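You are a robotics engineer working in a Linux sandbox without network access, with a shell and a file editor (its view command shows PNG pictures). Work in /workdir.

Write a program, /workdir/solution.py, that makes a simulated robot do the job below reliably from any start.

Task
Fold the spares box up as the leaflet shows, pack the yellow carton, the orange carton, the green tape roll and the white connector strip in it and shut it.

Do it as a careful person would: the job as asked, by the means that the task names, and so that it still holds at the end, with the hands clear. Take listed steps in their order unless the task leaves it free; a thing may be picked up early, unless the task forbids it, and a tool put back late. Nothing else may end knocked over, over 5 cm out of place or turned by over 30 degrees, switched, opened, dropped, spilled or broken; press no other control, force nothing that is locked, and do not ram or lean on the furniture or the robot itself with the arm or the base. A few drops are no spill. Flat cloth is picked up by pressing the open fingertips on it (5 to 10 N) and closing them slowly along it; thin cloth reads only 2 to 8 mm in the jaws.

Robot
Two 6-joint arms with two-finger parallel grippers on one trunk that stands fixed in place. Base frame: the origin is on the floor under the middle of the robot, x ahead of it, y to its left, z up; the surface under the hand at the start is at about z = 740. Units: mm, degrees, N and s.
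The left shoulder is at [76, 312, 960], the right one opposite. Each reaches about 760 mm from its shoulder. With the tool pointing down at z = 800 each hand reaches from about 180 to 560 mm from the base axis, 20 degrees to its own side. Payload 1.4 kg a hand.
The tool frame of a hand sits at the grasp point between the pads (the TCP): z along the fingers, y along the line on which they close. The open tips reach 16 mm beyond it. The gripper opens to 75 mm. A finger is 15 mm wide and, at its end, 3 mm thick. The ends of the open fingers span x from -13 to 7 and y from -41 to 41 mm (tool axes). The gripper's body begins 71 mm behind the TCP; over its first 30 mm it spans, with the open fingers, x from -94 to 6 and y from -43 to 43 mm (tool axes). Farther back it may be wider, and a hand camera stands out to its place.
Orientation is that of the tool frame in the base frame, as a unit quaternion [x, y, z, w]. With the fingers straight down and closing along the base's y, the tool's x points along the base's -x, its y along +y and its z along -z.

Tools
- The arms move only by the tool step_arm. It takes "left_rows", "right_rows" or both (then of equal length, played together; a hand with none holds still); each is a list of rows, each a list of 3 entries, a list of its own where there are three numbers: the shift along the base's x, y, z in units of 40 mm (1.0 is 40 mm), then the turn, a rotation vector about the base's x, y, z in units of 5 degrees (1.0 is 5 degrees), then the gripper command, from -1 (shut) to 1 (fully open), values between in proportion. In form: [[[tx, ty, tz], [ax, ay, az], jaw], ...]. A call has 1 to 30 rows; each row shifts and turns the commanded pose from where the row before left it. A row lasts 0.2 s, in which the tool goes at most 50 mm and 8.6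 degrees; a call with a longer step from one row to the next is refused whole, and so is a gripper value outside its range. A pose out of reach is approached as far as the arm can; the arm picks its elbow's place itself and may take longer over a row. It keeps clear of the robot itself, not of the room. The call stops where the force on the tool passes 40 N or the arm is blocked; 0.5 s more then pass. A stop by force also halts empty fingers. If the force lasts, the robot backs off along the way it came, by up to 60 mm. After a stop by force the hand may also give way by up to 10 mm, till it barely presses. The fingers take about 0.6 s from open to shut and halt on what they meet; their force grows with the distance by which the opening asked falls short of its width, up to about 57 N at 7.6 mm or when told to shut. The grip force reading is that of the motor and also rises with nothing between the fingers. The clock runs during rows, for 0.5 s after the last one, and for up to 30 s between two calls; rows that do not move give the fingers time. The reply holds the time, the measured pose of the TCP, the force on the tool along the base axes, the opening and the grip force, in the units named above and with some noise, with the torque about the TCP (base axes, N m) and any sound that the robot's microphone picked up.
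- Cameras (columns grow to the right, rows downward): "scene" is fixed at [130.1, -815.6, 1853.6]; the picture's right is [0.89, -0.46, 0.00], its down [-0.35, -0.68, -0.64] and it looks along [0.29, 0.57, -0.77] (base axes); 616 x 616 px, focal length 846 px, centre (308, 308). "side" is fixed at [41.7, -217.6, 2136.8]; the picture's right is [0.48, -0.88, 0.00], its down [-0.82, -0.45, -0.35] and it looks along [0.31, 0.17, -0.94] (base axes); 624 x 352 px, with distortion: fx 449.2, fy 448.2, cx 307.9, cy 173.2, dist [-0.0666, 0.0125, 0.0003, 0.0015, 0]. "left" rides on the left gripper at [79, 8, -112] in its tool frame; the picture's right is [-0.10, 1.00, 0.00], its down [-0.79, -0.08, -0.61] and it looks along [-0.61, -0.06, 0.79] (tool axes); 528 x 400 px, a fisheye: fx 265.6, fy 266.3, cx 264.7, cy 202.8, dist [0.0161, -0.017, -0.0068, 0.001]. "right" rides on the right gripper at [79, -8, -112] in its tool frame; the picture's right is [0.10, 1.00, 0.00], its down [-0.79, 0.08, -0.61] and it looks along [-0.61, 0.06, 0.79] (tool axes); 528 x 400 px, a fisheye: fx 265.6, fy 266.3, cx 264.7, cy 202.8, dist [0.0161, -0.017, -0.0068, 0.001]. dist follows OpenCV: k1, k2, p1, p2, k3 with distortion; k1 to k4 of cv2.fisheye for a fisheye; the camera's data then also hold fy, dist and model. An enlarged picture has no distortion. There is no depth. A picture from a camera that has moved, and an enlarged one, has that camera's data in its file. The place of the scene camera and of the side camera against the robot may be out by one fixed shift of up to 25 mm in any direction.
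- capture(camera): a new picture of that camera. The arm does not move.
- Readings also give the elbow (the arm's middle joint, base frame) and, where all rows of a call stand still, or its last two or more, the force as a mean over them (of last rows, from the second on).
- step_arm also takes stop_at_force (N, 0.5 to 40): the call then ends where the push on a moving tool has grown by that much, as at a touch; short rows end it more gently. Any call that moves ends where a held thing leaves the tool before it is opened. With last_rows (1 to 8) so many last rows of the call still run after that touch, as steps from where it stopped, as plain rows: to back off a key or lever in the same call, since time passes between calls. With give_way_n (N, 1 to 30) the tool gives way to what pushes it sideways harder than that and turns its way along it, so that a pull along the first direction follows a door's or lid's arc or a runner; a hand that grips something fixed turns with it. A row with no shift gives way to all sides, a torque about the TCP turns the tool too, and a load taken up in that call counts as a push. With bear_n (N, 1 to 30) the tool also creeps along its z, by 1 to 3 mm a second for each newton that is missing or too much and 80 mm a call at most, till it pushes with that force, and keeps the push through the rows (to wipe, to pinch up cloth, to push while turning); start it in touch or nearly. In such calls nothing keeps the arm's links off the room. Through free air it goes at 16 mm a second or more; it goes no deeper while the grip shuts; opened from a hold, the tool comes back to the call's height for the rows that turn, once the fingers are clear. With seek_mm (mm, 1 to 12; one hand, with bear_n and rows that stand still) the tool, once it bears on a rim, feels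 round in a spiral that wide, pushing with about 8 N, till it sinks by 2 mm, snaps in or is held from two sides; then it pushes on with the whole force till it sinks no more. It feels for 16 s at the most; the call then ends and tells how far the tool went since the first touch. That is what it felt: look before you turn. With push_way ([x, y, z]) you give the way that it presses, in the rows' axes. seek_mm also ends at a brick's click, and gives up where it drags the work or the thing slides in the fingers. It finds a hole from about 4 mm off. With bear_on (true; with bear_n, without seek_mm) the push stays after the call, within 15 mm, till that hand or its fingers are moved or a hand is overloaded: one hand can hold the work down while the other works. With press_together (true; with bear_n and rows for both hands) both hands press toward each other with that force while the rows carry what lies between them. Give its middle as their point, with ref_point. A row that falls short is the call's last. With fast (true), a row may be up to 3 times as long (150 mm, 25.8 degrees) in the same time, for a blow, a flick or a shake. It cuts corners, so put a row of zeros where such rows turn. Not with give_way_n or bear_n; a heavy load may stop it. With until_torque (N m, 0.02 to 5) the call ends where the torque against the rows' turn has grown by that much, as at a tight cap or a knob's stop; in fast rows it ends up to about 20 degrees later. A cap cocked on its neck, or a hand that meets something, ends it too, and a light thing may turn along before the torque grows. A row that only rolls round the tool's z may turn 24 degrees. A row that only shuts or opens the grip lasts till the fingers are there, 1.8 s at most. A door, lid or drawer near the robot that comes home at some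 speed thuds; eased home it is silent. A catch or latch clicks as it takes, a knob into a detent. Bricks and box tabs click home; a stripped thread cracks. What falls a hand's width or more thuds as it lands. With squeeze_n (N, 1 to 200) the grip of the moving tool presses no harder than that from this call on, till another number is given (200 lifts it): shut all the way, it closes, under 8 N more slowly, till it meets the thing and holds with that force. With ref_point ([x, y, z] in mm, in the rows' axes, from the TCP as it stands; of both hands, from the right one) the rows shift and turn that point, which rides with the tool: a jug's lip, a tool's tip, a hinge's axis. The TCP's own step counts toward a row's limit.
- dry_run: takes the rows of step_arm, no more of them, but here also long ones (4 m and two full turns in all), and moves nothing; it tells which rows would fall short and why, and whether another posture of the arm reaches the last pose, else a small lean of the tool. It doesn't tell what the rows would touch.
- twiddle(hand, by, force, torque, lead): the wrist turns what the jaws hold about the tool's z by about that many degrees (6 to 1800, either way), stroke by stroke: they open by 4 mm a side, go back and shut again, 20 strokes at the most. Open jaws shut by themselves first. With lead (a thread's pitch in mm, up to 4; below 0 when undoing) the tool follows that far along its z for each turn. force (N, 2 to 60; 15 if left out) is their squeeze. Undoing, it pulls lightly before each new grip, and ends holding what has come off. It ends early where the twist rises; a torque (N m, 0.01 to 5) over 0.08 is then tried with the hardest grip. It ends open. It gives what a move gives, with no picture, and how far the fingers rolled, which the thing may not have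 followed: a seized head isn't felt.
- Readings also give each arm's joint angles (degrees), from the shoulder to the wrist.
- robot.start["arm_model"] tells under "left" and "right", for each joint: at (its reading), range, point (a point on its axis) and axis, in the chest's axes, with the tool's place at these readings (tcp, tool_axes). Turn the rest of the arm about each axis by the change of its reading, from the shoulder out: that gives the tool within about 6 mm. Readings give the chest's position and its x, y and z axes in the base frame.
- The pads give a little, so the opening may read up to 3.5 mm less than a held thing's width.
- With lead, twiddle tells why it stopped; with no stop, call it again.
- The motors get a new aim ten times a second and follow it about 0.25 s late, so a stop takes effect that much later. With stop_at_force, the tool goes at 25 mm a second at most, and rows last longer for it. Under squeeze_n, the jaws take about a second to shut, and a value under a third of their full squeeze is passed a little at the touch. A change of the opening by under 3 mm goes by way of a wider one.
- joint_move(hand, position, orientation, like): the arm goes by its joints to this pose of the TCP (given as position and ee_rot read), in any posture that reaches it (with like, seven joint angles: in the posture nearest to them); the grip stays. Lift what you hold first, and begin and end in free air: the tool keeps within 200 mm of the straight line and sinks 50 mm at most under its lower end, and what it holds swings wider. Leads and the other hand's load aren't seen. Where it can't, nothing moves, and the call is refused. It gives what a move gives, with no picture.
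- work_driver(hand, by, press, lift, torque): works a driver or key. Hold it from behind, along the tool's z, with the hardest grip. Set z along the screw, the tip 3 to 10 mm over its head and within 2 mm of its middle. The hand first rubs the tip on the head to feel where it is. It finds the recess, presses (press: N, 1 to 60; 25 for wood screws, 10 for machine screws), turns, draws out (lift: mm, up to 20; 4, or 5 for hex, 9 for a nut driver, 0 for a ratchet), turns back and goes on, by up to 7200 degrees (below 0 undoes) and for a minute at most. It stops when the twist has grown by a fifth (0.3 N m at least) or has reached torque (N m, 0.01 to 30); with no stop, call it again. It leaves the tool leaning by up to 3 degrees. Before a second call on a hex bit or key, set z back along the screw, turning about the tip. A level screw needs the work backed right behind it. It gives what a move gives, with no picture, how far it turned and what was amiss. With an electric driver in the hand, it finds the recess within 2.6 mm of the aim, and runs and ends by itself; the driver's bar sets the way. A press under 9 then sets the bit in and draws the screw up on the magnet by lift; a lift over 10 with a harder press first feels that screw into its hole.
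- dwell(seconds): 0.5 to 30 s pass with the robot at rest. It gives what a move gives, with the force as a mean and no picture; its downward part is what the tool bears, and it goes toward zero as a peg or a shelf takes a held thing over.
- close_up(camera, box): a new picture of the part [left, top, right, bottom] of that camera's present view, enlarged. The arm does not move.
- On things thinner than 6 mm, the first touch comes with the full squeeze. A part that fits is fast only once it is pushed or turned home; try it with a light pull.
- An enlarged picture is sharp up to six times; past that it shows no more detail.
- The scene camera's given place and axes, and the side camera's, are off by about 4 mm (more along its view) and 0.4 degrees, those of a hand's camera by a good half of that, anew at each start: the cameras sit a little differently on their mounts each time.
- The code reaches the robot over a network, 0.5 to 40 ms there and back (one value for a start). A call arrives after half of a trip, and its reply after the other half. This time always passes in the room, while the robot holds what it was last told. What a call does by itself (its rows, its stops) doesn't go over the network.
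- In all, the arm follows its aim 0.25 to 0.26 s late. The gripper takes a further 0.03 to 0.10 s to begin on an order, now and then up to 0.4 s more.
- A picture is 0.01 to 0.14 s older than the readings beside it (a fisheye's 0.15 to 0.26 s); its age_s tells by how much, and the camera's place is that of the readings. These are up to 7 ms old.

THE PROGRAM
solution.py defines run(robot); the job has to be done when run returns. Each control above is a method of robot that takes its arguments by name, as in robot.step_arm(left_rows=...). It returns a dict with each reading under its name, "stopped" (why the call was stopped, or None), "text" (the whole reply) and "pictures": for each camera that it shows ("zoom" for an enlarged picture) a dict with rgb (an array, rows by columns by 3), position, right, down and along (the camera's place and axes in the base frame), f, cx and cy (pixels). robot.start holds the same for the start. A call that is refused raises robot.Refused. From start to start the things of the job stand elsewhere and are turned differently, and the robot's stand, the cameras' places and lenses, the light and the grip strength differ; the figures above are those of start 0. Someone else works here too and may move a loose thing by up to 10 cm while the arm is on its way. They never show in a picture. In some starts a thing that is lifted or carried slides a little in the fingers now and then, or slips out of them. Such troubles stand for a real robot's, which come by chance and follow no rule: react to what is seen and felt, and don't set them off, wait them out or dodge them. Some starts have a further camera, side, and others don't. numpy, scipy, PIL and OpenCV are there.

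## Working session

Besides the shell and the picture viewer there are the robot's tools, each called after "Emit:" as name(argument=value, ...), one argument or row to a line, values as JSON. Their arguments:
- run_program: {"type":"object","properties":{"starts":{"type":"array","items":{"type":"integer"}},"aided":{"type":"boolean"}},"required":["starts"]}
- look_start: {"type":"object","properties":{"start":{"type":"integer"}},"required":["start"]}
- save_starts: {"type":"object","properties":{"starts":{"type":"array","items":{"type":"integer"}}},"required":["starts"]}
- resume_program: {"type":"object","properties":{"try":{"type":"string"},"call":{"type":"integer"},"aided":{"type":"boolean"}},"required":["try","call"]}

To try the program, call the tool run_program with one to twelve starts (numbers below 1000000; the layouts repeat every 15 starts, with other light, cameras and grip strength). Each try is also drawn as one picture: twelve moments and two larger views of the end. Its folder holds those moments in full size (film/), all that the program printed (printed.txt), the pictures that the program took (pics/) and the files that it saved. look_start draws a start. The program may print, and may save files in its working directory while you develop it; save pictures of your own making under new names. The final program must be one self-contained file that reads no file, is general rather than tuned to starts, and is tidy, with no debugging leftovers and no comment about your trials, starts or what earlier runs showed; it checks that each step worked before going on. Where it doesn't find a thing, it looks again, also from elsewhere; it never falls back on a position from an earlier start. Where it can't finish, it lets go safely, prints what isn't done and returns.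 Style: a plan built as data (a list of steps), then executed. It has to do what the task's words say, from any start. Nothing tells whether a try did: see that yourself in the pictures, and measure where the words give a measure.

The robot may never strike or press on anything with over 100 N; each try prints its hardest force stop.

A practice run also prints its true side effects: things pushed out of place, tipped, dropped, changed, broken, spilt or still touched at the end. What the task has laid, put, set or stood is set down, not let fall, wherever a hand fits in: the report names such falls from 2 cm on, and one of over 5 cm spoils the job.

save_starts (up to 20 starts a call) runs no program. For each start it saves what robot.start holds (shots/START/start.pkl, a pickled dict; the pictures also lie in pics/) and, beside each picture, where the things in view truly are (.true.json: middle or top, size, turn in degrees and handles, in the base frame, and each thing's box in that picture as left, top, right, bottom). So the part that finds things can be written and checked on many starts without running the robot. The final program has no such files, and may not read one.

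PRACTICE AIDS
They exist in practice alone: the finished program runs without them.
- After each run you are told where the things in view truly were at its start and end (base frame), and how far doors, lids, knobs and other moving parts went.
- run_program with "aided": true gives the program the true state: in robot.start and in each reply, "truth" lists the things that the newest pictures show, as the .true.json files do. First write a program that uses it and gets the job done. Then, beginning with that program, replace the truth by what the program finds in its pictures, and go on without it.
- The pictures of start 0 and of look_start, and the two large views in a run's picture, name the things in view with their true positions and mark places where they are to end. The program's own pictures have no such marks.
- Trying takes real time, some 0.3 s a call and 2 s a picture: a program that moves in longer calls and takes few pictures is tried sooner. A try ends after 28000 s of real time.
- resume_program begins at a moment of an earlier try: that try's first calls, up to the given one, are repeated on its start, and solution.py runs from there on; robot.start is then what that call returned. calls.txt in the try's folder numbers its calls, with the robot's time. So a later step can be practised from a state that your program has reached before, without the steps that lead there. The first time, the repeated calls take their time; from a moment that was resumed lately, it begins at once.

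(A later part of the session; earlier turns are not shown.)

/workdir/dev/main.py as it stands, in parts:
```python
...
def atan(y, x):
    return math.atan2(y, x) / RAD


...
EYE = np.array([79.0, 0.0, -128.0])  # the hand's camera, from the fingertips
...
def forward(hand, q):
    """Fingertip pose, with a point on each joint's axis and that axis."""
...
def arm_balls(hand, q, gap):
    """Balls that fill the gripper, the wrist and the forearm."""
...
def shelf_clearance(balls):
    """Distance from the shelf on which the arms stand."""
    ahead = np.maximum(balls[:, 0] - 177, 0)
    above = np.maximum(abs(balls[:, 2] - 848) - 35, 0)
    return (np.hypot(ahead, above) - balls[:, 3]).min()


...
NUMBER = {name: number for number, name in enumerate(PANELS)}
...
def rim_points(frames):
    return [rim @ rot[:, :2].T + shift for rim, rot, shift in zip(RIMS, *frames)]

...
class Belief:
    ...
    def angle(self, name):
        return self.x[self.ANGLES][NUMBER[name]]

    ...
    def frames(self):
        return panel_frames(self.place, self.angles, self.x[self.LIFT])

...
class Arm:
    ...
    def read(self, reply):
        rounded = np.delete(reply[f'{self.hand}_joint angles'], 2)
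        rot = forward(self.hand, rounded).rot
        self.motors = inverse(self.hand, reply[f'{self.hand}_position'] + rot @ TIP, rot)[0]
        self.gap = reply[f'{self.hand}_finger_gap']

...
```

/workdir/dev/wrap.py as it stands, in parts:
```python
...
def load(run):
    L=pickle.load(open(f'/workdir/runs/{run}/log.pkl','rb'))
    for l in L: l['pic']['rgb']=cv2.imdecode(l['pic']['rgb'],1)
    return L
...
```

View /workdir/dev/a.png

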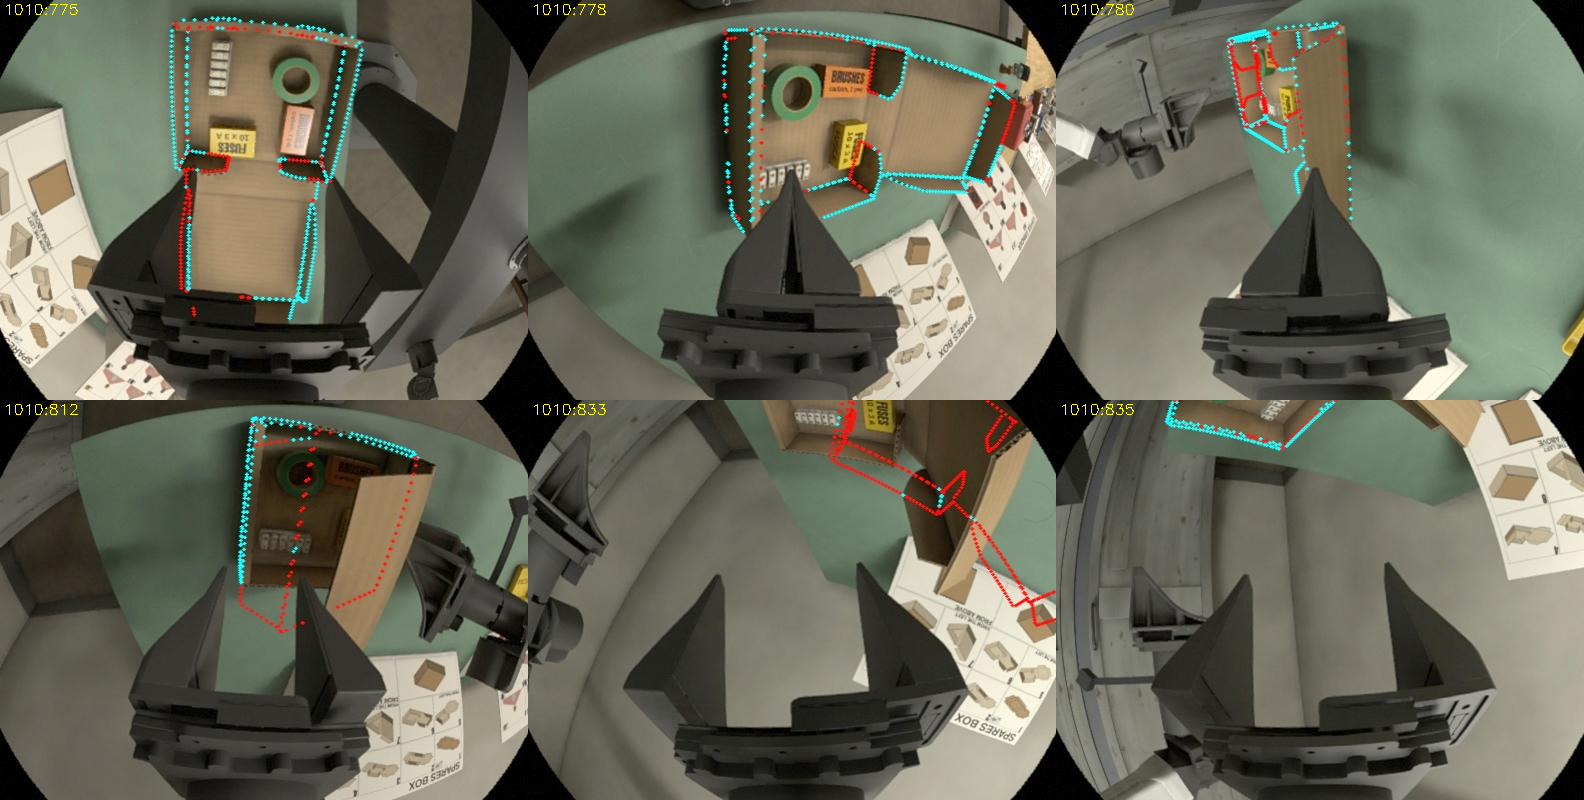

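```bash
cd /workdir/src && cat 40_vision*
```

```text
# ---------------------------------------------------------------- pictures

# Kinds of edge: the end of a bright face, card against something else, card against card.
FACE_END, SILHOUETTE, SHADE = range(3)
Outline = namedtuple('Outline', 'panel kind worth points pixels normals')
MAT_TONES = (-0.25, -0.2, 4.7)  # the first is taken against the grey gripper
GRIPPER_BODY = np.s_[270:360, 170:360]
GRIPPER_IN_VIEW = np.array([(172, 140), (356, 140), (470, 285), (415, 400), (113, 400), (58, 285)])


class View:
    """A hand camera's picture with its colours as logarithms, taken against those of the mat."""

    def __init__(self, picture, hand, motors, way, gap):
        self.hand, self.motors, self.way = hand, motors.copy(), way.copy()
        self.focal = np.array([picture['f'], picture['fy']])
        self.centre = np.array([picture['cx'], picture['cy']])
        self.lens = np.array([*picture['dist'][::-1], 1.0])
        chain = forward(hand, motors)
        axes = np.array([picture['right'], picture['down'], picture['along']], float).T
        self.mount = chain.rot.T @ axes, chain.rot.T @ (picture['position'] - chain.tip)
        self.rot, self.eye = axes, np.array(picture['position'], float)

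        red, green, blue = cv2.split(cv2.GaussianBlur(picture['rgb'].astype('f4'), (0, 0), 0.7) + 2)
        tones = np.log([red / green, blue / green, green + 8])
        neutral = np.median(tones[0][GRIPPER_BODY])
        greenish = tones[:, (abs(tones[0] - neutral - MAT_TONES[0]) < 0.11) & (green > 25)]
        usual = np.transpose([np.add(MAT_TONES, (neutral, 0, 0))] * 300)
        self.warm, self.blue, self.light = tones - np.median(np.c_[greenish, usual], axis=1).astype('f4')[:, None, None]
        self.card = (abs(self.warm - 0.44) < 0.16) & (self.blue > -0.5) & (self.warm - self.blue > 0.39)
        self.mat = (abs(self.warm) < 0.12) & (abs(self.blue) < 0.12)
        self.brown = 2.5 * red - 1.5 * green
        grey = ((abs(self.warm - 0.21) < 0.09) & (self.blue > 0.04) | (green < 14)).astype('u1')
        self.grey = cv2.morphologyEx(grey, cv2.MORPH_OPEN, np.ones((5, 5), 'u1'))
        corners = cv2.circle((green < 8).astype('u1'), self.centre.astype(int), 230, 0, -1)
        gripper = self.grey * cv2.fillPoly(corners, [GRIPPER_IN_VIEW], 1)
        gripper[:265, 264 - int(0.6 * gap):264 + int(0.6 * gap)] = 0
        self.clear = (cv2.dilate(gripper, np.ones((9, 9), 'u1')) == 0).astype('f4')

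    def project(self, points):
        x, y, z = np.moveaxis((points - self.eye) @ self.rot, -1, 0)
        across = np.hypot(x, y) + 1e-9
        angle = np.minimum(np.arctan2(across, z), 1.5)
        scale = angle * np.polyval(self.lens, angle * angle) / across
        return np.stack([x * scale, y * scale], -1) * self.focal + self.centre

    @staticmethod
    def sample(image, pixels):
        return cv2.remap(image.astype('f4', copy=False), pixels.astype('f4'), None, cv2.INTER_LINEAR)

    def edge_strength(self, outline, reach):
        """How much each half-pixel step along each normal looks like that kind of edge."""
        steps = np.arange(-reach - 3, reach + 3.1, 0.5)
        line = outline.pixels[:, None] + outline.normals[:, None] * steps[:, None]
        brown, tan, light, card, clear = (self.sample(image, line) for image in (
            self.brown, self.warm - self.blue / 2, self.light, self.card, self.clear))
        strength = np.choose(outline.kind[:, None], [
            (brown[:, 4:-8] - brown[:, 8:-4]) / (abs(brown[:, 1:-11]) + 25),
            (tan[:, 3:-9] - tan[:, 9:-3]) * 0.7 * (1 - 0.6 * card[:, 12:]),
            abs(light[:, 4:-8] - light[:, 8:-4]) * card[:, 11:-1]])
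        return np.maximum(strength, 0) * card[:, 1:-11] * (clear[:, 12:] > 0.99)


class Belief:
    """Kalman estimate of the blank's place and folds and of the errors of both arms."""

    PLACE, LIFT, ANGLES = slice(0, 3), slice(3, 6), slice(6, 6 + len(PANELS))
    # Rows: joint zero, passing joint error, joint play, sag per N m, camera mount.
    ARM_MEAN = [[0] * 6, [0] * 6, [0.17, 0.12, 0.03, 0.5, 0.45, 0.95],
                [0, 0, 0, 0.9, 0.2, 0.1], [0, 0, 1, 0, 0, 0]]
    ARM_SPREAD = [[0.8, 1.5, 1.5, 2, 2, 2.5], [0.1, 0.15, 0.15, 0.35, 0.35, 0.4],
                  [0.06, 0.06, 0.04, 0.2, 0.15, 0.25], [0.01, 0.08, 0.12, 0.4, 0.3, 0.2],
                  [1.5, 1.5, 2.5, 0.3, 0.3, 0.3]]
    FIRST = {'left': ANGLES.stop, 'right': ANGLES.stop + 30}

    def __init__(self):
        mean, spread = np.ravel(self.ARM_MEAN), np.ravel(self.ARM_SPREAD)
        self.x = np.r_[np.zeros(self.ANGLES.stop), mean, mean]
        self.cov = np.diag(np.r_[15, 15, 4, 0.2, 0.1, 0.1, [0.3] * len(PANELS), spread, spread] ** 2)
        self.seen_at = {hand: np.zeros(6) for hand in SIDE}
        self.heeded = np.ones(len(PANELS), bool)

    @property
    def place(self):
        return self.x[self.PLACE].copy()

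    @property
    def angles(self):
        return self.x[self.ANGLES].copy()

    def angle(self, name):
        return self.x[self.ANGLES][NUMBER[name]]

    def bend(self, name):
        """A panel's angle together with that of the narrow panel that leads to it, if any."""
        return self.angle(name) + (name in ('inner wall', 'lid') and self.angle(PANELS[name].parent))

    def frames(self):
        return panel_frames(self.place, self.angles, self.x[self.LIFT])

    def _reset(self, index, value, spread):
        self.x[index] = value
        self.cov[index, :] = self.cov[:, index] = 0
        self.cov[index, index] = spread ** 2

    def expect_place(self, place, spread):
        for index, scale in enumerate((1, 1, 0.35)):
            self._reset(index, place[index], spread * scale)
        for index, small in zip(range(3, 6), (0.3, 0.2, 0.2)):
            self._reset(index, 0, small)

    def expect_angle(self, name, angle, spread):
        self._reset(self.ANGLES.start + NUMBER[name], angle, spread)

    def _arm(self, hand):
        return self.x[self.FIRST[hand]:][:30].reshape(5, 6)

    @staticmethod
    def _weight(chain):
        return joint_torques(chain, chain.tip + chain.rot @ (-35, 0, -146), -10 * UP)

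    def joint_error(self, hand, chain, way):
        """True joint angles less the motors' readings."""
        zero, passing, play, sag, _ = self._arm(hand)
        return zero + passing - play * way + sag * self._weight(chain)

    def aim(self, view):
        """Give the view its true camera pose."""
        error = self.joint_error(view.hand, forward(view.hand, view.motors), view.way)
        chain = forward(view.hand, view.motors + error)
        mount = self._arm(view.hand)[4]
        view.rot = chain.rot @ turn(mount[3:]) @ view.mount[0]
        view.eye = chain.tip + chain.rot @ (view.mount[1] + mount[:3])
        return chain

    def forget_posture(self, view):
        """The passing joint errors fade as the arm moves on."""
        keep = math.exp(-abs(view.motors - self.seen_at[view.hand]).max() / 25 - 0.05)
        self.seen_at[view.hand] = view.motors
        index = self.FIRST[view.hand] + np.arange(6, 12)
        self.x[index] *= keep
        self.cov[index, :] *= keep
        self.cov[:, index] *= keep
        self.cov[index, index] += (1 - keep ** 2) * np.square(self.ARM_SPREAD[1])

    def locate(self, views, spread):
        """Search far round the expected place for the one at which the blank covers most card."""
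        points = np.vstack([0.85 * rim + 0.15 * rim.mean(0)
                            for rim in rim_points(panel_frames((0, 0, 0), self.angles))])[::3]
        signs = [((view.card - 0.35) * view.clear).astype('f4') for view in views]
        random, best = np.random.default_rng(0), self.place[None]
        for view in views:
            self.aim(view)
        for scatter in (1, 0.5, 0.25, 0.12, 0.06, 0.03):
            guesses = best[random.integers(len(best), size=800)]
            guesses = np.vstack([best, guesses + scatter * spread * random.normal(0, (1, 1, 0.35), (800, 3))])
            moved = np.array([at_place(points, guess) for guess in guesses])
            score = sum(view.sample(sign, view.project(moved)).sum(1) for view, sign in zip(views, signs))
            score -= (((guesses - self.place) * (1, 1, 3) / spread) ** 2).sum(1)
            best = guesses[np.argsort(-score)[:20]]
        self.expect_place((*best[0, :2], wrap(best[0, 2])), 14)

    def outline(self, view):
        """The edge points that should show in the picture."""
        rots, shifts = frames = self.frames()
        rot, fold = rots[EDGE_PANEL], self.angles[EDGE_CREASE] * (EDGE_CREASE > 0)
        points = np.einsum('nij,nj->ni', rot[:, :, :2], EDGES[:, 1:3]) + shifts[EDGE_PANEL]
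        along = np.einsum('nij,nj->ni', rot[:, :, :2], EDGES[:, 3:5])
        outward = np.cross(along, rot[:, :, 2])
        inside = np.sign(((view.eye - points) * rot[:, :, 2]).sum(1))[:, None]
        face = rot[:, :, 2] * inside
        across = np.cross(along, view.eye - points) * inside
        across /= np.linalg.norm(across, axis=1)[:, None] + 1e-9
        breadth, cut = (across * outward).sum(1), -CARD * np.minimum((across * face).sum(1), 0)
        points += CARD / 2 * (face - outward * (np.minimum(fold, 90) / 90)[:, None] * (inside > 0))

        hidden = cast_rays(frames, view.eye, points - 2 * outward, EDGE_PANEL)[0]
        covered, backed = cast_rays(frames, view.eye, points + across * (cut + 2)[:, None], EDGE_PANEL)
        backed |= covered
        bright = (EDGE_CREASE == 0) & (face[:, 2] > 0.55) & (breadth > 0.15) & (~backed | (cut > 0.7))
        kind = np.where(bright, FACE_END, np.where(backed, SHADE, SILHOUETTE))
        points += across * (cut * (kind == SILHOUETTE) * np.where(EDGE_CREASE, 0.5, 1))[:, None]
        pixels, beyond = view.project(np.array([points, points + across]))
        normals = (view.project(points + along) - pixels)[:, ::-1] * (1, -1)
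        normals *= (np.sign(((beyond - pixels) * normals).sum(1))
                    / (np.linalg.norm(normals, axis=1) + 1e-9))[:, None]
        shown = (~hidden & self.heeded[EDGE_PANEL] & ((EDGE_CREASE == 0) | (fold > 40) | ~backed)
                 & ((kind != SHADE) | (breadth > 0.15)) & (view.sample(view.clear, pixels[None])[0] > 0.5))
        worth = np.where(kind == SHADE, 0.5, 1) * np.where(EDGE_CREASE, 1, np.interp(breadth, (0.08, 0.2), (0, 1)))
        return Outline(*(values[shown] for values in (EDGE_PANEL, kind, worth, points, pixels, normals)))

    def _slopes(self, view, chain, outline):
        """How far each outline point moves along its normal for a unit of each unknown."""
        moved = view.project(outline.points + 0.1 * np.eye(3)[:, None])
        pull = ((moved - outline.pixels) * outline.normals).sum(2).T / 0.1

        def about(axes, points):
            axes = np.asarray(axes) * RAD
            return np.cross(outline.points, pull) @ axes.T + pull @ np.cross(points, axes).T

        rots, shifts = self.frames()
        slopes = np.zeros((len(pull), len(self.x)))
        slopes[:, [0, 1, 3]] = pull
        slopes[:, [4, 5, 2]] = about(np.eye(3), shifts[0])
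        axes = [rot @ crease_axis(panel) for rot, panel in zip(rots, PANELS.values())]
        creases = shifts + [rot[:, :2] @ panel.crease for rot, panel in zip(rots, PANELS.values())]
        slopes[:, self.ANGLES] = about(axes, creases) * CARRIED[outline.panel]
        slopes[:, self.ANGLES.start] = 0
        joints = about(chain.axes, chain.points)
        first = self.FIRST[view.hand]
        slopes[:, first:first + 30] = -np.hstack(
            [joints, joints, -joints * view.way, joints * self._weight(chain),
             pull @ chain.rot, about(chain.rot.T, view.eye)])
        return slopes

    def _search(self, view, prior, reach=45):
        """Move to the best of many random guesses, so that the fit starts near the truth."""
        chain, outline = self.aim(view), self.outline(view)
        if len(outline.panel) < 20:
            return
        root = np.linalg.cholesky(self.cov)
        left, size, right = np.linalg.svd(self._slopes(view, chain, outline) @ root, False)
        modes = max(1, int((size > 0.8 * math.sqrt(len(left))).sum()))
        shapes, right = (left * size)[:, :modes], right[:modes]
        start = right @ np.linalg.solve(root, self.x - prior)
        strength = np.minimum(view.edge_strength(outline, reach) / 0.2, 1)
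        strength[outline.kind == SHADE] *= 0.7
        random, rows = np.random.default_rng(0), np.arange(len(left))
        best = np.zeros((1, modes))
        for scatter, blur in ((1.3, 13), (0.6, 9), (0.3, 7), (0.15, 5), (0.07, 3)):
            near = ndimage.uniform_filter1d(ndimage.maximum_filter1d(strength ** 2, blur), blur)
            guesses = best[random.integers(len(best), size=1200)]
            guesses = np.vstack([best, guesses + scatter * random.normal(size=guesses.shape)])
            columns = np.clip(np.rint(2 * (guesses @ shapes.T + reach)), 0, 4 * reach).astype(int)
            score = near[rows, columns].sum(1) - 0.7 * ((guesses + start) ** 2).sum(1)
            best = guesses[np.argsort(-score)[:25]]
        self.x = self.x + root @ right.T @ best[0]

    def _refine(self, view, prior):
        """Fit to the nearest edges; gives the information matrix after the picture."""
        known = total = np.linalg.inv(self.cov)
        for reach in (8, 5, 3, 2):
            chain, outline = self.aim(view), self.outline(view)
            if len(outline.panel) < 20:
                break
            strength = view.edge_strength(outline, reach)
            steps, rows = np.arange(-reach, reach + 0.1, 0.5), np.arange(len(strength))
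            peak = (strength * np.exp(-0.5 * (steps / reach) ** 2))[:, 1:-1].argmax(1) + 1
            before, top, after = (strength[rows, peak + k] for k in (-1, 0, 1))
            offset = steps[peak] + np.clip((after - before) / (2 * top - before - after + 1e-6), -1, 1) / 4
            slopes, offset = self._slopes(view, chain, outline)[top > 0.08], offset[top > 0.08]
            change, trust = np.zeros(len(self.x)), np.array([1, 0.6, 0.2])[outline.kind[top > 0.08]]
            for scale in np.geomspace(reach, max(0.8, reach / 4), 5):
                weight = trust * (1 + ((offset - slopes @ change) / scale) ** 2) ** -2 / (2 * max(scale, 1)) ** 2
                total = known + slopes.T * weight @ slopes
                change = np.linalg.solve(total, slopes.T * weight @ offset - known @ (self.x - prior))
            self.x = self.x + change
        return total

    def support(self, view):
        """For each panel, how many of its edge points are found, and how many should be."""
        self.aim(view)
        outline = self.outline(view)
        if not len(outline.panel):
            return np.zeros((2, len(PANELS)))
        found = view.edge_strength(outline, 1).max(1) > 0.09
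        due = view.sample(view.grey, (outline.pixels - 3 * outline.normals)[None])[0] < 0.5
        due = np.maximum(found, due * np.where(outline.kind == SHADE, 0.4, 1))
        return np.array([np.bincount(outline.panel, outline.worth * counted, len(PANELS))
                         for counted in (found, due)])

    def agreement(self, view):
        """The score less the pixels that show the mat where card should be, or card where none should be."""
        score, drawn = self.score(view), np.zeros(view.card.shape, 'u1')
        for rim in rim_points(self.frames()):
            cv2.fillPoly(drawn, [np.rint(view.project(rim)).astype('i4')], 1)
        return score - 0.004 * np.count_nonzero(np.where(drawn, view.mat, view.card))

    def score(self, view):
        found, due = self.support(view).sum(1)
        return found - 0.35 * due

    def _fit(self, view, prior):
        """The better of two searches, each refined."""
        fits = []
        for _ in range(2):
            self._search(view, prior)
            information = self._refine(view, prior)
            fits.append((self.score(view), self.x.copy(), information))
            _, best, information = max(fits, key=lambda fit: fit[0])
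            self.x = best.copy()
        return information

    def _scan(self, view, expected):
        """Try the folds at all the angles that they can have, together coarsely and each one finely."""
        def merit(angles):
            for name, angle in zip(expected, angles):
                self.expect_angle(name, angle, 4)
            return self.agreement(view) - sum((abs(self.angle(name) - expected[name]) / 8) ** 1.5
                                              for name in expected)

        singly = ({**expected, name: angle}.values() for name in expected for angle in range(-6, 136, 2))
        merit(max([*singly, *itertools.product(range(-6, 136, 10), repeat=len(expected))], key=merit))

    def update(self, view, loose=(), share=0.5):
        """Take a picture in, with the loose folds at any angle. False if it doesn't match."""
        self.forget_posture(view)
        before, cov = self.x.copy(), self.cov.copy()
        prior = before.copy()
        if loose:
            expected = {name: self.angle(name) for name in loose}
            self.heeded = ~CARRIED[:, [NUMBER[name] for name in loose]].any(1)
            self._fit(view, prior)
            self.heeded[:] = True
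            if len(loose) > 1:
                self._scan(view, expected)
            for name in loose:
                self._scan(view, {name: expected[name]})
                prior[self.ANGLES][NUMBER[name]] = self.angle(name)
        information = self._fit(view, prior)
        found, due = self.support(view).sum(1)
        matched = found >= 30 and found >= share * due
        if matched:
            cov = np.linalg.inv(information)
            self.cov = (cov + cov.T) / 2
        else:
            self.x, self.cov = before, cov
        self.aim(view)
        return matched

    def find_anew(self, view, loose):
        """Take a picture in after the box was handled and may have slid away."""
        self.expect_place(self.place, 14)
        if self.update(view, loose):
            return True
        self.locate([view], 50)
        return self.update(view, loose)

    def shows(self, view, names):
        found, due = self.support(view) @ CARRIED
        return all(found[NUMBER[name]] >= max(5, 0.45 * due[NUMBER[name]]) for name in names)


def find_blank(views):
    """The belief that fits the pictures best, with the flat blank lying either way round."""
    rough, fits = Belief(), []
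    rough.expect_place((*np.mean([view.eye[:2] for view in views], 0), 0), 1)
    rough.locate(views, 200)
    for place in (rough.place, (*at_place(np.array([0, 137, 0]), rough.place)[:2], rough.place[2] + 180)):
        belief = Belief()
        belief.expect_place(place, 1)
        belief.locate(views, 20)
        scores = [belief.score(view) for view in sorted(views, key=lambda view: length(view.eye[:2] - place[:2]))
                  if belief.update(view)]
        fits.append((sum(scores), len(scores), belief))
    _, count, belief = max(fits, key=lambda fit: fit[0])
    if count < 3:
        raise Failed('the blank is not to be seen')
    for view in views:
        belief.aim(view)
    return belief
```

```bash
cd /workdir/dev && export OMP_NUM_THREADS=1 OPENBLAS_NUM_THREADS=1; python3 - <<'EOF'
import glob,re,collections
out=[]
for f in sorted(glob.glob('/workdir/runs/1[34]*/trace.txt')):
    T=open(f).read()
    T=re.sub(r'   !!.*\n','',T)
    for m in re.finditer(r'\[(.) bw m(\d+)\] \d+ +. (g\d+/\d+N\(([-\d,]+)\).*)',T):
        if int(m[2])<30:
            legs=m[3].split('|')
            out.append((f.split('/')[3].replace('_start',':'),m[1],m[4],re.findall(r' l(\d+)',legs[7]) if len(legs)>7 else None))
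print(len(out))
import numpy as np
D=np.array([[int(x) for x in o[2].split(',')] for o in out])
for k in range(3): print(sorted(collections.Counter(D[:,k].tolist()).items()))
print([o for o,d in zip(out,D) if d[2]<-5 or abs(d[1])>6])
print(sorted(collections.Counter(int(o[3][0]) for o in out if o[3]).items()))
EOF
python3 - <<'EOF'
from wrap import *
import glob,collections
R=collections.defaultdict(list)
for d in sorted(glob.glob('/workdir/runs/14[124]_*/log.pkl')):
    for l in pickle.load(open(d,'rb')):
        if l.get('loose'):
            B=pickle.loads(l['belief']); n=l['loose'][-1]
            p=rim_points(B.frames())[NUMBER[n]].mean(0); ch=forward(l['hand'],l['motors'])
            s=(p-ch.tip)@ch.rot-EYE
            key=n.replace('left ','').replace('right ','')+(' shut' if n=='lid' and B.angle('lid')>60 else '')
            R[key].append((atan(-s[0],s[2]),abs(atan(s[1],math.hypot(s[0],s[2])))))
for k,v in R.items(): v=np.array(v); print(k,len(v),np.percentile(v[:,0],[0,2,10,25,50,90,100]),np.percentile(v[:,1],[50,90,100]))
EOF
```

```text
48
[(-6, 3), (-5, 5), (-4, 3), (-3, 5), (-2, 8), (-1, 8), (0, 2), (1, 4), (2, 6), (3, 1), (4, 1), (5, 2)]
[(-19, 1), (-18, 1), (-4, 5), (-3, 6), (-2, 17), (-1, 11), (0, 5), (1, 2)]
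[(-27, 2), (-8, 1), (-6, 4), (-5, 8), (-4, 5), (-3, 12), (-2, 14), (-1, 2)]
[('137:243', 'r', '1,-2,-6', ['55']), ('138:259', 'r', '2,-4,-6', ['60']), ('138:263', 'l', '1,-19,-27', ['36']), ('144:1010', 'l', '-6,-18,-27', ['32']), ('144:283', 'r', '-1,-2,-6', ['61']), ('144:288', 'r', '5,-1,-6', ['60']), ('144:289', 'r', '1,-3,-8', ['57'])]
[(16, 1), (32, 1), (36, 1), (53, 5), (54, 5), (55, 4), (56, 4), (57, 6), (58, 2), (59, 5), (60, 4), (61, 2), (62, 2), (63, 1)]
lid wing 248 [ 1.7  9.  12.1 15.4 19.4 23.8 28.1] [16.5 25.7 32.8]
lid 26 [ 2.7  3.1  4.9  6.7  9.8 11.3 11.8] [ 5.1 11.5 12.4]
lid shut 26 [-15.9 -10.9  -5.   -1.8   2.9   6.5   6.7] [15.6 20.2 23.7]
side 194 [10.5 13.5 16.7 18.6 21.  25.  36. ] [15.7 25.5 35.9]
back ear 52 [15.6 16.  18.7 19.7 21.9 25.3 28.7] [21.2 25.  26.2]
front ear 58 [15.9 17.4 19.1 20.2 22.1 25.2 29.4] [22.2 25.9 29.1]
inner wall 126 [12.9 14.3 16.7 18.2 20.5 24.3 27. ] [18.4 24.  27.3]
lid flap 48 [16.  16.1 16.6 18.1 19.7 21.5 22.2] [11.2 23.5 26.8]
```

```bash
cd /workdir/dev && cat tr.py | head -30; python3 tr.py 144:1000 0 900 | cut -c1-330
```

```text
# tr.py run_glob [from [to]] [-v]: compact trace
import sys,glob,re
v='-v' in sys.argv; A=[a for a in sys.argv[1:] if a!='-v']; lo=int(A[1]) if len(A)>1 else 0; hi=int(A[2]) if len(A)>2 else 1e9
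for d in sorted(glob.glob(f'/workdir/runs/{A[0].replace(":","_start")}'+('' if ':' in A[0] else '*'))):
    print('==',d.split('/')[-1]); n=0; out=''
    for l in open(d+'/trace.txt'):
        m=re.search(r'(?:^|\] |CK |at |!! )(\d+) ',l); n=int(m[1]) if m else n
        if not lo<=n<=hi: continue
        if v: out+=l; continue
        if l.strip().startswith('lag') or not l.strip(): continue
        l=re.sub(r'\d+   [lr] g.*','',l); l=re.sub(r'\[[\d. ]+\]','',l); l=re.sub(r'seen \S+ /\S+ t0','',l); l=re.sub(r'!! \d+ row \d+ ','!',l); l=re.sub(r' m\d+','',l) if 0 else l
        out+=re.sub(r'\s+',' ',l).replace(' held','H')+('\n' if l.startswith(('CK','FAIL')) else '')
    print(out)
== 144_start1000
 NOFIT 25  NOFIT 23  NOFIT 21  NOFIT 11  NOFIT 19  NOFIT 13  NOFIT 9  NOFIT 4  NOFIT 7  NOFIT 4 26 survey 404,-264,-1 /406,-265,-2 t0 l=0/? {'y': '357,165,21', 'o': '483,104,101', 'g': '257,-48,103', 'w': '283,189,67'} CK 26 step 0 
[r rs m168] 46 rs=8/7 [r rs m191] 65 rs=34/38 [r rs m270] 83 rs=61/62 [r rs m450H] 102 rs=84/84 [r ls m120] 123 ls=21/22 [r ls m360] !! 124 ["right hand out of reach, approached as far as the arm can: row 14 (row 14: the arm would meet the robot's body; short by 1.0 mm and 4.0 degrees)"]  !! 125 ["right hand out of reach, approa
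 !! 571 ["right hand out of reach, approached as far as the arm can: row 1 (row 1: the arm would meet the robot's body; short by 3.0 mm and 7.0 degrees)"]  !! 572 ["right hand out of reach, approached as far as the arm can: row 1 (row 1: the arm would meet the robot's body; short by 2.0 mm and 8.0 degrees)"]  !! 573 ["right hand
[r lbe m-15H] 655 lbe=91/90 [r rbe m-25H] 671 rbe=79/78 [r rbe m-20H] 680 rbe=88/87 [r lfe m-41H] 689 lfe=80/83 [r rfe m-46H] 698 rfe=79/80 CK 698 step 2 
[r iw m118] 720 fw=0/0 wt=0/0 iw=16/16 [r iw m144] 738 fw=0/0 wt=0/0 iw=26/27 CK 738 step 3 
[r slide 433,-251,3 m20] 745 l=0/? [r fw m50H] 770 fw=53/52 wt=0/1 iw=32/32 CK 770 step 4 
[r iw m55H] 793 fw=59/62 wt=37/21 iw=5/18 CK 793 step 5 
[r fw m0H] 812 r FAILED at 812 the card does not give way 
821 fw=61/62 wt=44/21 iw=3/26 lfe=80/88 rfe=79/88 ls=89/81 rs=84/81 [r fw m0H] !(right): theH thing left the tool [-1.7 1. 16.3] [-1.4 1.8 2.6]  !! 853 ['heard: click, click']  859 fw=88/90 wt=88/82 iw=102/98 lfe=89/90 rfe=89/? ls=89/? rs=90/? CK 859 step 6 
[r rlw m166] 881 rlw=15/9 [r rlw m211] 899 rlw=39/39 
```

```bash
cd /workdir/dev && sed -E 's/\["right hand out of reach, approached as far as the arm can: row ([0-9]+).*short by ([0-9.]+) mm and ([0-9.]+) degrees\)"\]/R\1:\2,\3/' ../runs/144_start1000/trace.txt | awk '/!! [0-9]+ +R/{c++; if(c<4||c%12==0) printf "%s ",$2$3; next} {if(c) printf "(%d body) ",c; c=0; print}' | sed -n '18,75p' | cut -c1-420; grep -c "robot's body" ../runs/1[34]*/trace.txt | grep -v ':0'
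```

```text
[r rs m270] 81   r g42/0N(0,-2,2) rs40 | g30/3N(-7,-3,3) rs56 | g29/2N(-9,-3,0) rs59 | g29/1N(-10,-3,-1) rs66 | g28/0N(-15,-4,-4) rs76 | g28/0N(-11,-4,-8) rs109 | g61/0N(5,-1,6) rs62
83 seen 420,-258,-3 /419,-260,-4 t0 rs=61/62 [190.  204.4]
[r rs m450 held] 100   r g0/0N(-11,-5,-10) rs136 | g0/0N(1,-3,3)F-4,2,-2 rs141 | g0/0N(2,-2,-1) rs84
102 seen 409,-258,-5 /407,-260,-6 t0 rs=84/84 [154.  270.6]
[r ls m120] 121   r g51/0N(-7,-5,1) ls1 | g46/15N(-6,-5,1) ls5 | g47/14N(-1,-4,0) ls10 | g46/13N(1,-4,1) ls17 | g46/10N(2,-3,1) ls27 | g44/14N(4,-3,1) ls45 | g62/0N(-1,0,0) ls22
123 seen 415,-260,-5 /413,-261,-6 t0 ls=21/22 [219.  237.2]
lsm360] 125R1:2.0,6.0 126R1:3.0,6.0 135R1:5.0,8.0 148R1:9.0,8.0 160R1:11.0,7.0 172R1:5.0,8.0 185R1:6.0,8.0 197R1:6.0,8.0 (74 body) 199   r g0/41N(-79,-9,63) ls22 | g0/41N(-107,-9,62) ls22 | g40/0N(-79,-10,28) ls22
200R1:4.0,8.0 201R1:5.0,8.0 202R1:6.0,8.0 212R1:4.0,8.0 (16 body) 217 seen 416,-261,-5 /413,-261,-6 t0 ls=21/22 [263.5 334.7]
lsm350] 219R1:2.0,7.0 220R1:4.0,8.0 230R1:7.0,8.0 242R1:9.0,8.0 254R1:7.0,8.0 266R1:7.0,8.0 279R1:8.0,8.0 (68 body) 287   r g0/39N(-78,-9,56) ls22 | g0/38N(-111,-9,55) ls22 | g40/0N(-79,-9,28) ls22
288R1:6.0,8.0 289R1:6.0,8.0 290R1:7.0,8.0 300R1:4.0,8.0 (16 body) 305 seen 416,-262,-5 /413,-261,-6 t0 ls=21/22 [268.  333.8]
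lsm361] 307R1:2.0,8.0 308R1:2.0,7.0 318R1:10.0,8.0 330R1:14.0,8.0 342R1:8.0,8.0 354R1:6.0,8.0 367R1:7.0,8.0 (68 body) 375   r g0/44N(-79,-10,62) ls22 | g0/44N(-108,-11,61) ls22 | g40/0N(-79,-11,28) ls22
376R1:5.0,8.0 377R1:6.0,7.0 378R1:7.0,8.0 388R1:4.0,8.0 (16 body) 393 seen 416,-262,-5 /413,-261,-6 t0 ls=21/22 [273.5 336.9]
lsm350] 395R1:2.0,8.0 396R1:3.0,8.0 406R1:6.0,8.0 418R1:11.0,8.0 430R1:8.0,8.0 442R1:7.0,8.0 455R1:7.0,8.0 (68 body) 463   r g0/44N(-76,-10,57) ls22 | g0/44N(-110,-9,55) ls22 | g40/0N(-78,-10,28) ls22
464R1:6.0,8.0 465R1:6.0,8.0 466R1:7.0,8.0 476R1:4.0,7.0 (16 body) 481 seen 416,-261,-5 /413,-261,-6 t0 ls=21/22 [271.  334.4]
lsm356] 483R1:1.0,8.0 484R1:1.0,8.0 494R1:8.0,8.0 506R1:11.0,8.0 518R1:7.0,7.0 530R1:8.0,8.0 543R1:6.0,8.0 (68 body) 551   r g0/44N(-79,-55,61) ls22 | g0/44N(-107,-55,60) ls22 | g40/0N(-79,-56,27) ls22
552R1:6.0,8.0 553R1:6.0,8.0 554R1:8.0,8.0 564R1:2.0,8.0 (15 body) 568 seen 416,-261,-5 /413,-261,-6 t0 ls=21/22 [274.  337.6]

FAILED at 568 the left side does not stay folded
571R1:3.0,7.0 572R1:2.0,8.0 573R1:2.0,8.0 582R1:5.0,8.0 594R1:32.0,5.0 (34 body) 607 seen 413,-261,-5 /413,-261,-6 t0 ls=21/22 [280.  291.2]
[r ls m345] 618   r g5/6N(12,4,10) ls41 T5 | g2/57N(9,10,-1) ls112 | g40/0N(3,3,2) ls66
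620 seen 414,-260,-6 /415,-262,-7 t0 ls=67/66 [210.  283.6]
[r ls m450 held] 638   r g0/42N(10,-3,-6) ls131 | g0/42N(2,-1,4)F1,2,-6 ls146 | g0/42N(0,1,0) ls87
640 seen 427,-261,-3 /428,-263,-4 t0 ls=87/87 [210.5 225.7]
CK 640 step 1
[r lbe m-15 held] 653   r g40/0N(-2,-4,-3) lbe-9 | g2/57N(-1,-2,-2) lbe74 | g2/57N(-2,-1,-3) lbe152 | g40/0N(2,3,-1) lbe90
655 seen 428,-260,-3 /427,-262,-4 t0 lbe=91/90 [248.5 288.7]
[r rbe m-25 held] 669   r g40/0N(-1,-3,-2) rbe-0 | g2/57N(3,1,-7) rbe85 | g3/57N(17,25,-9) rbe132 | g40/0N(-1,3,0) rbe78
671 seen 448,-260,2 /449,-265,1 t0 rbe=79/78 [226.5 240.5]
[r rbe m-20 held] 678   r g40/0N(-1,-2,-2) rbe78 | g2/57N(-2,-1,-3) rbe114 T5 | g3/57N(-5,3,-4) rbe146 T9 | g40/0N(-1,2,1) rbe87
680 seen 448,-261,2 /449,-265,1 t0 rbe=88/87 [202.5 210.9]
[r lfe m-41 held] 687   r g40/0N(-3,2,-3) lfe-9 | g2/58N(1,1,-2) lfe67 | g2/56N(1,2,-3) lfe139 | g40/0N(-1,1,-3) lfe83
689 seen 453,-262,3 /453,-264,2 t0 lfe=80/83 [257.8 289. ]
[r rfe m-46 held] 696   r g40/0N(-3,-1,-2) rfe-0 | g2/57N(-2,0,-2) rfe67 | g2/57N(-7,-2,-1) rfe135 | g40/0N(1,0,2) rfe80
698 seen 451,-265,2 /450,-265,1 t0 rfe=79/80 [232.  253.8]
CK 698 step 2
[r iw m118] 718   r g49/2N(3,-1,1) fw-0 wt0 iw0 | g46/11N(2,-1,4) fw-0 wt0 iw2 | g45/10N(2,2,2) fw-0 wt0 iw8 | g45/13N(2,2,2) fw-0 wt2 iw13 | g44/11N(2,4,2) fw-0 wt4 iw21 | g36/14N(1,2,3) fw1 wt7 iw36 | g60/0N(2,1,-3) fw0 wt-0 iw16
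720 seen 454,-254,3 /455,-259,2 t0 fw=0/0 wt=0/0 iw=16/16 [173.  184.4]
[r iw m144] 736   r g47/2N(2,1,1) fw-0 wt0 iw17 | g44/10N(1,1,4) fw-0 wt-0 iw19 | g43/10N(1,4,2) fw-0 wt0 iw25 | g42/15N(1,5,1) fw-0 wt1 iw32 | g42/13N(1,5,1) fw-0 wt2 iw40 | g41/10N(0,5,0) fw-0 wt2 iw51 | g59/0N(1,1,0) fw0 wt-0 iw27
738 seen 454,-251,3 /454,-256,2 t0 fw=0/0 wt=0/0 iw=26/27 [175.  185.8]
CK 738 step 3
[r slide 433,-251,3 m20] 743   r g45/0N(-5,0,-4) | g2/57N(-2,-1,-3) | g44/0N(1,2,2)
745 seen 431,-256,2 /434,-258,2 t0 l=0/? [188.2 287.4]
[r fw m50 held] 768   r g2/46N(-5,-1,2) fw2 wt7 iw49 | g2/46N(3,-2,3)F2,2,0 fw90 wt4 iw36 | g40/0N(-2,-2,-4) fw52 wt2 iw32
770 seen 436,-258,2 /436,-258,2 t0 fw=53/52 wt=0/1 iw=32/32 [277.1 293.3]
CK 770 step 4
[r iw m55 held] 789   r g3/57N(-3,1,-3) fw78 wt-1 iw4 | g3/58N(-3,14,-2)F0,-3,1 fw96 wt9 iw2 | g6/57N(2,1,2)F1,-12,-2 fw106 wt40 iw4 | g39/0N(-2,0,-2) fw68 wt21 iw18
793 seen 440,-277,3 /442,-284,3 t0 fw=59/62 wt=37/21 iw=5/18 [165.  213.2]
CK 793 step 5
[r fw m0 held] 812   r 

FAILED at 812 the card does not give way
821 seen 443,-273,4 /442,-279,3 t0 fw=61/62 wt=44/21 iw=3/26 lfe=80/88 rfe=79/88 ls=89/81 rs=84/81 [181.5 201.1]
[r fw m0 held]    !! 844 row 4 (right): the held thing left the tool  [-1.7  1.  16.3] [-1.4  1.8  2.6]
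      lag r 5,4,2,-4,13,6 mm -9,-4,-24 q -7,36,106,37,90,-7 g34/34
   !! 853  ['heard: click, click']
857   r g35/11N(0,2,0)F1,0,-9 fw89 wt33 iw104 lfe89 ls84 | g34/5N(-1,3,3) fw91 wt38 iw111 lfe91 ls86 | g14/31N(-1,-6,8) fw91 wt55 iw123 lfe90 ls88 | g10/5N(-1,0,3) fw90 wt57 iw121 lfe90 rfe90 ls88 | g9/7N(5,-4,7) fw90 wt65 iw115 lfe90 rfe90 ls88 | g14/0N(5,-3,5) fw90 wt69 iw109 lfe90 rfe90 ls88 | g13/0N(4,-4,4) fw90 wt82 iw97 lfe90 rfe90 ls89 | g40/0N(3,0,-1) fw90 wt82 iw98 lfe90 ls89
859 seen 450,-277,5 /450,-281,4 t0 fw=88/90 wt=88/82 iw=102/98 lfe=89/90 rfe=89/? ls=89/? rs=90/? [183.5 212.1]
CK 859 step 6
../runs/137_start246/trace.txt:3
../runs/138_start250/trace.txt:109
../runs/144_start1000/trace.txt:459
```

```bash
cd /workdir/dev && export OMP_NUM_THREADS=1 OPENBLAS_NUM_THREADS=1; sed -E 's/\["right hand out of reach, approached as far as the arm can: row ([0-9]+).*short by ([0-9.]+) mm and ([0-9.]+) degrees\)"\]/R\1:\2,\3/' ../runs/144_start1000/trace.txt | grep -A22 'r ls m360' | cut -c1-200 | tr -s ' ' | tr '\n' ';'; echo;  sed -E 's/\["right hand out of reach, approached as far as the arm can: row ([0-9]+).*short by ([0-9.]+) mm and ([0-9.]+) degrees\)"\]/R\1:\2,\3/' ../runs/144_start1000/trace.txt | grep -A36 'FAILED at 568' | cut -c1-200 | tr -s ' ' | tr '\n' ';'; echo; sed -n 150,190p wrap.py; python3 - <<'EOF'
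from wrap import *
for run,lo,hi in (('144_start1000',100,625),):
  for l in pickle.load(open(f'/workdir/runs/{run}/log.pkl','rb')):
    if lo<=l['n']<=hi:
        ch=forward(l['hand'],l['motors']); b=arm_balls(l['hand'],l['motors'],l['gap'])
        print(l['n'],l['hand'],l['motors'],ch.tip,'gap',l['gap'],'shelf %.0f'%shelf_clearance(b))
EOF
grep -n -m3 "robot's body" ../runs/138_start250/trace.txt ../runs/137_start246/trace.txt | cut -c1-260
```

```text
[r ls m360] !! 124 R14:1.0,4.0; !! 125 R1:2.0,6.0; !! 126 R1:3.0,6.0; !! 127 R1:2.0,6.0; !! 128 R1:2.0,6.0; !! 129 R1:3.0,8.0; !! 130 R1:4.0,8.0; !! 131 R1:3.0,8.0; !! 132 R1:4.0,8.0; !! 133 R1:4.0,8.0; !! 134 R1:4.0,8.0; !! 135 R1:5.0,8.0; !! 136 R1:4.0,8.0; !! 137 R1:6.0,8.0; !! 138 R1:7.0,8.0; !! 139 R1:9.0,8.0; !! 141 R1:8.0,8.0; !! 142 R1:10.0,8.0; !! 143 R1:9.0,8.0; !! 144 R1:9.0,8.0; !! 145 R1:9.0,8.0; !! 146 R1:9.0,8.0; !! 147 R1:9.0,8.0;
FAILED at 568 the left side does not stay folded; !! 571 R1:3.0,7.0; !! 572 R1:2.0,8.0; !! 573 R1:2.0,8.0; !! 574 R1:3.0,8.0; !! 575 R1:2.0,7.0; !! 576 R1:2.0,7.0; !! 577 R1:2.0,8.0; !! 578 R1:1.0,8.0; !! 579 R1:1.0,7.0; !! 580 R1:3.0,7.0; !! 581 R1:3.0,7.0; !! 582 R1:5.0,8.0; !! 583 R1:4.0,5.0; !! 584 R1:9.0,4.0; !! 585 R3:13.0,1.0; !! 586 R1:24.0,1.0; !! 587 R1:33.0,1.0; !! 588 R1:46.0,1.0; !! 589 R1:26.0,0.0; !! 590 R1:22.0,0.0; !! 591 R1:23.0,4.0; !! 592 R1:30.0,5.0; !! 593 R1:39.0,6.0; !! 594 R1:32.0,5.0; !! 595 R1:39.0,5.0; !! 596 R1:35.0,5.0; !! 597 R1:39.0,5.0; !! 598 R1:35.0,5.0; !! 599 R1:42.0,5.0; !! 600 R1:42.0,5.0; !! 601 R1:38.0,4.0; !! 602 R1:41.0,4.0; !! 603 R1:39.0,4.0; !! 604 R1:40.0,4.0;607 seen 413,-261,-5 /413,-261,-6 t0 ls=21/22 [280. 291.2];[r ls m345] 618 r g5/6N(12,4,10) ls41 T5 | g2/57N(9,10,-1) ls112 | g40/0N(3,3,2) ls66;
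    except StopIteration: pass
    finally: end()
    return c
def sync(c,sp=1.5):
    if MOCK: return
    for n in list(PANELS)[1:]:
        if n in FRESH: c.belief._reset(6+NUMBER[n],FRESH[n]['now'],sp)
def cheat():
    def look(s,h,loose=(),astray=0):
        v=s.picture(h); sync(s); LOG and LOG[-1].update(all=dict(TR)); s.belief.update(v); LOG and LOG[-1].update(loose=loose); return True
    Cell.look=look
def why(c,hand,way,place):
    fr=panel_frames(place,c.belief.angles); out=[]; now={}
    for leg in way.legs:
        h=OTHER[hand] if leg.helping else hand
        for p in ([leg.poses[0]] if h not in now else [])+[leg.poses[-1]]:
            p=placed(p,place); q,m=inverse(h,p.tip,p.rot); b=now[h]=arm_balls(h,q,p.gap); body=b[b[:,3]>6]; o=np.array([n not in way.touches for n in PANELS])
            pc=np.where(o,panel_clearance(fr,b[b[:,2]>758]),99); lim=np.minimum(q-JOINT_LOW,JOINT_HIGH-q)
            d={('q%d'%(lim.argmin()+1) if lim.min()==m else 'far'):m,'shelf':shelf_clearance(b),'obst':c.room_round(b,c.loose),'edge':c.table.margin(b[b[:,2]<749])-3,'table':(body[:,2]-body[:,3]).min()-740,short(list(PANELS)[pc.argmin()]):pc.min()}
            if len(now)>1: d['arms']=clearance(*now.values())
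            k=min(d,key=d.get); out.append('%s:%s%d'%(h[0],k+'=',d[k]))
    return ' '.join(out)

EACH={}
_work=Arm.work
def work(a,*p,**k):
    try: _work(a,*p,**k)
    finally:
        c=a.cell
        if EACH and not MOCK and getattr(c,'watch',0):
            place=c.belief.place; gf=c.last[a.hand+'_gripper_force'] if c.last else 0; d=(a.pose().tip-a.goal.tip)@rz(place[2]); EACH['k']=EACH.get('k',0)+1
            if EACH['k']>0 and EACH['k']%EACH.get('every',1)==0:
                shot(c,'e',np.r_[place[:2],790]+rz(place[2])[:,1]*AT[0],110,EACH['cam'])
                g=(a.goal.tip+a.goal.rot@a.goal.lever-np.r_[place[:2],740])@rz(place[2])
                print(c.n,'@%s'%fmt(g[1:]),'g%.0f/%.0f'%(a.gap,gf),'d'+fmt(d),'F'+fmt(a.goal.force@rz(place[2])),' '.join('%s%.0f'%(short(n),FRESH[n]['now']) for n in c.watch if n in FRESH))
Arm.work=work

_rs=Arm.restart
def rs(a,gap):
    if hasattr(a,'aim') and not MOCK and a.cell.holder!=a.hand and abs(a.aim-a.motors).max()>2.5: print('      lag',a.hand[0],fmt(a.aim-a.motors),'mm',fmt(forward(a.hand,a.aim).tip-forward(a.hand,a.motors).tip),'q',fmt(a.motors),'g%.0f/%.0f'%(a.gap,gap))
    _rs(a,gap)
102 right [ 12.   29.1  97.8  54.   88.3 -70.2] [ 421.  -260.   834.4] gap 74.9 shelf 193
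107 right [  1.5  14.  145.5  18.3  89.2 100.8] [ 302.1 -248.   752.2] gap 74.9 shelf 54
123 right [  2.8 -12.5 144.8  46.8  88.7  93.5] [ 248.4 -242.6  841.9] gap 74.6 shelf 20
140 right [ 18.8 -15.9 149.8  35.1  98.3  25.3] [ 229.3 -250.6  827.5] gap 38.9 shelf 28
208 right [ 18.9 -16.3 150.4  34.7  98.5  24.8] [ 227.9 -251.8  826.2] gap 75.0 shelf 25
217 right [ 18.9 -16.3 150.4  34.7  98.5  24.8] [ 227.9 -251.8  826.2] gap 75.0 shelf 25
229 right [ 18.9 -16.4 150.5  34.6  98.5  24.7] [ 227.7 -251.7  826.1] gap 34.3 shelf 27
296 right [ 18.9 -16.6 150.6  34.4  98.7  24.7] [ 228.6 -252.3  826.3] gap 75.1 shelf 25
305 right [ 18.8 -16.6 150.6  34.5  98.7  24.6] [ 228.7 -252.4  826.4] gap 75.1 shelf 25
316 right [ 18.9 -16.6 150.5  34.5  98.7  24.6] [ 228.9 -252.1  826.5] gap 37.8 shelf 27
384 right [ 18.9 -16.6 150.5  34.4  98.9  24.6] [ 229.5 -252.7  826.7] gap 75.0 shelf 26
393 right [ 18.9 -16.8 150.6  34.3  98.9  24.6] [ 229.8 -252.7  826.8] gap 75.0 shelf 26
405 right [ 18.9 -16.8 150.6  34.3  98.9  24.6] [ 229.8 -252.7  826.8] gap 33.5 shelf 28
472 right [ 19.  -16.7 150.6  34.1  98.9  24.5] [ 230.2 -252.3  826.4] gap 75.1 shelf 26
481 right [ 19.  -16.7 150.6  34.   98.9  24.4] [ 230.3 -252.3  826.4] gap 75.1 shelf 26
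492 right [ 18.9 -16.6 150.6  34.   98.9  24.4] [ 230.4 -252.5  826.4] gap 38.3 shelf 28
559 right [ 19.1 -16.7 150.7  33.9  99.   24.4] [ 230.3 -252.4  826.3] gap 74.9 shelf 26
568 right [ 19.1 -16.7 150.7  33.9  99.   24.4] [ 230.4 -252.4  826.3] gap 74.9 shelf 26
607 right [ 5.1 33.2 91.1 53.8 89.   9.8] [ 423.4 -256.8  835.1] gap 74.9 shelf 152
610 right [ 52.7  27.  137.3  21.4 126.5 -23.1] [ 280.3 -212.9  770.6] gap 33.5 shelf 7
620 right [ 14.1  19.  111.6  49.   87.5 -60.3] [ 369.1 -253.8  837.8] gap 75.1 shelf 142
../runs/138_start250/trace.txt:23:[r ls m356]    !! 102  ["right hand out of reach, approached as far as the arm can: row 26 (row 26: the arm would meet the robot's body; short by 1.0 mm and 4.0 degrees)"]
../runs/138_start250/trace.txt:24:   !! 103  ["right hand out of reach, approached as far as the arm can: row 1 (row 1: the arm would meet the robot's body; short by 3.0 mm and 8.0 degrees)"]
../runs/138_start250/trace.txt:25:   !! 104  ["right hand out of reach, approached as far as the arm can: row 1 (row 1: the arm would meet the robot's body; short by 2.0 mm and 5.0 degrees)"]
../runs/137_start246/trace.txt:48:[r rbe m-20 held]    !! 231  ["left hand out of reach, approached as far as the arm can: row 7 (row 7: the arm would meet the robot's body; short by 4.0 mm and 1.0 degrees)"]
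../runs/137_start246/trace.txt:77:   !! 262  ["left hand out of reach, approached as far as the arm can: row 1 (row 1: the arm would meet the robot's body; short by 12.0 mm and 3.0 degrees)"]
../runs/137_start246/trace.txt:78:   !! 263  ["left hand out of reach, approached as far as the arm can: row 4 (row 4: the arm would meet the robot's body; short by 3.0 mm and 1.0 degrees)"]
```

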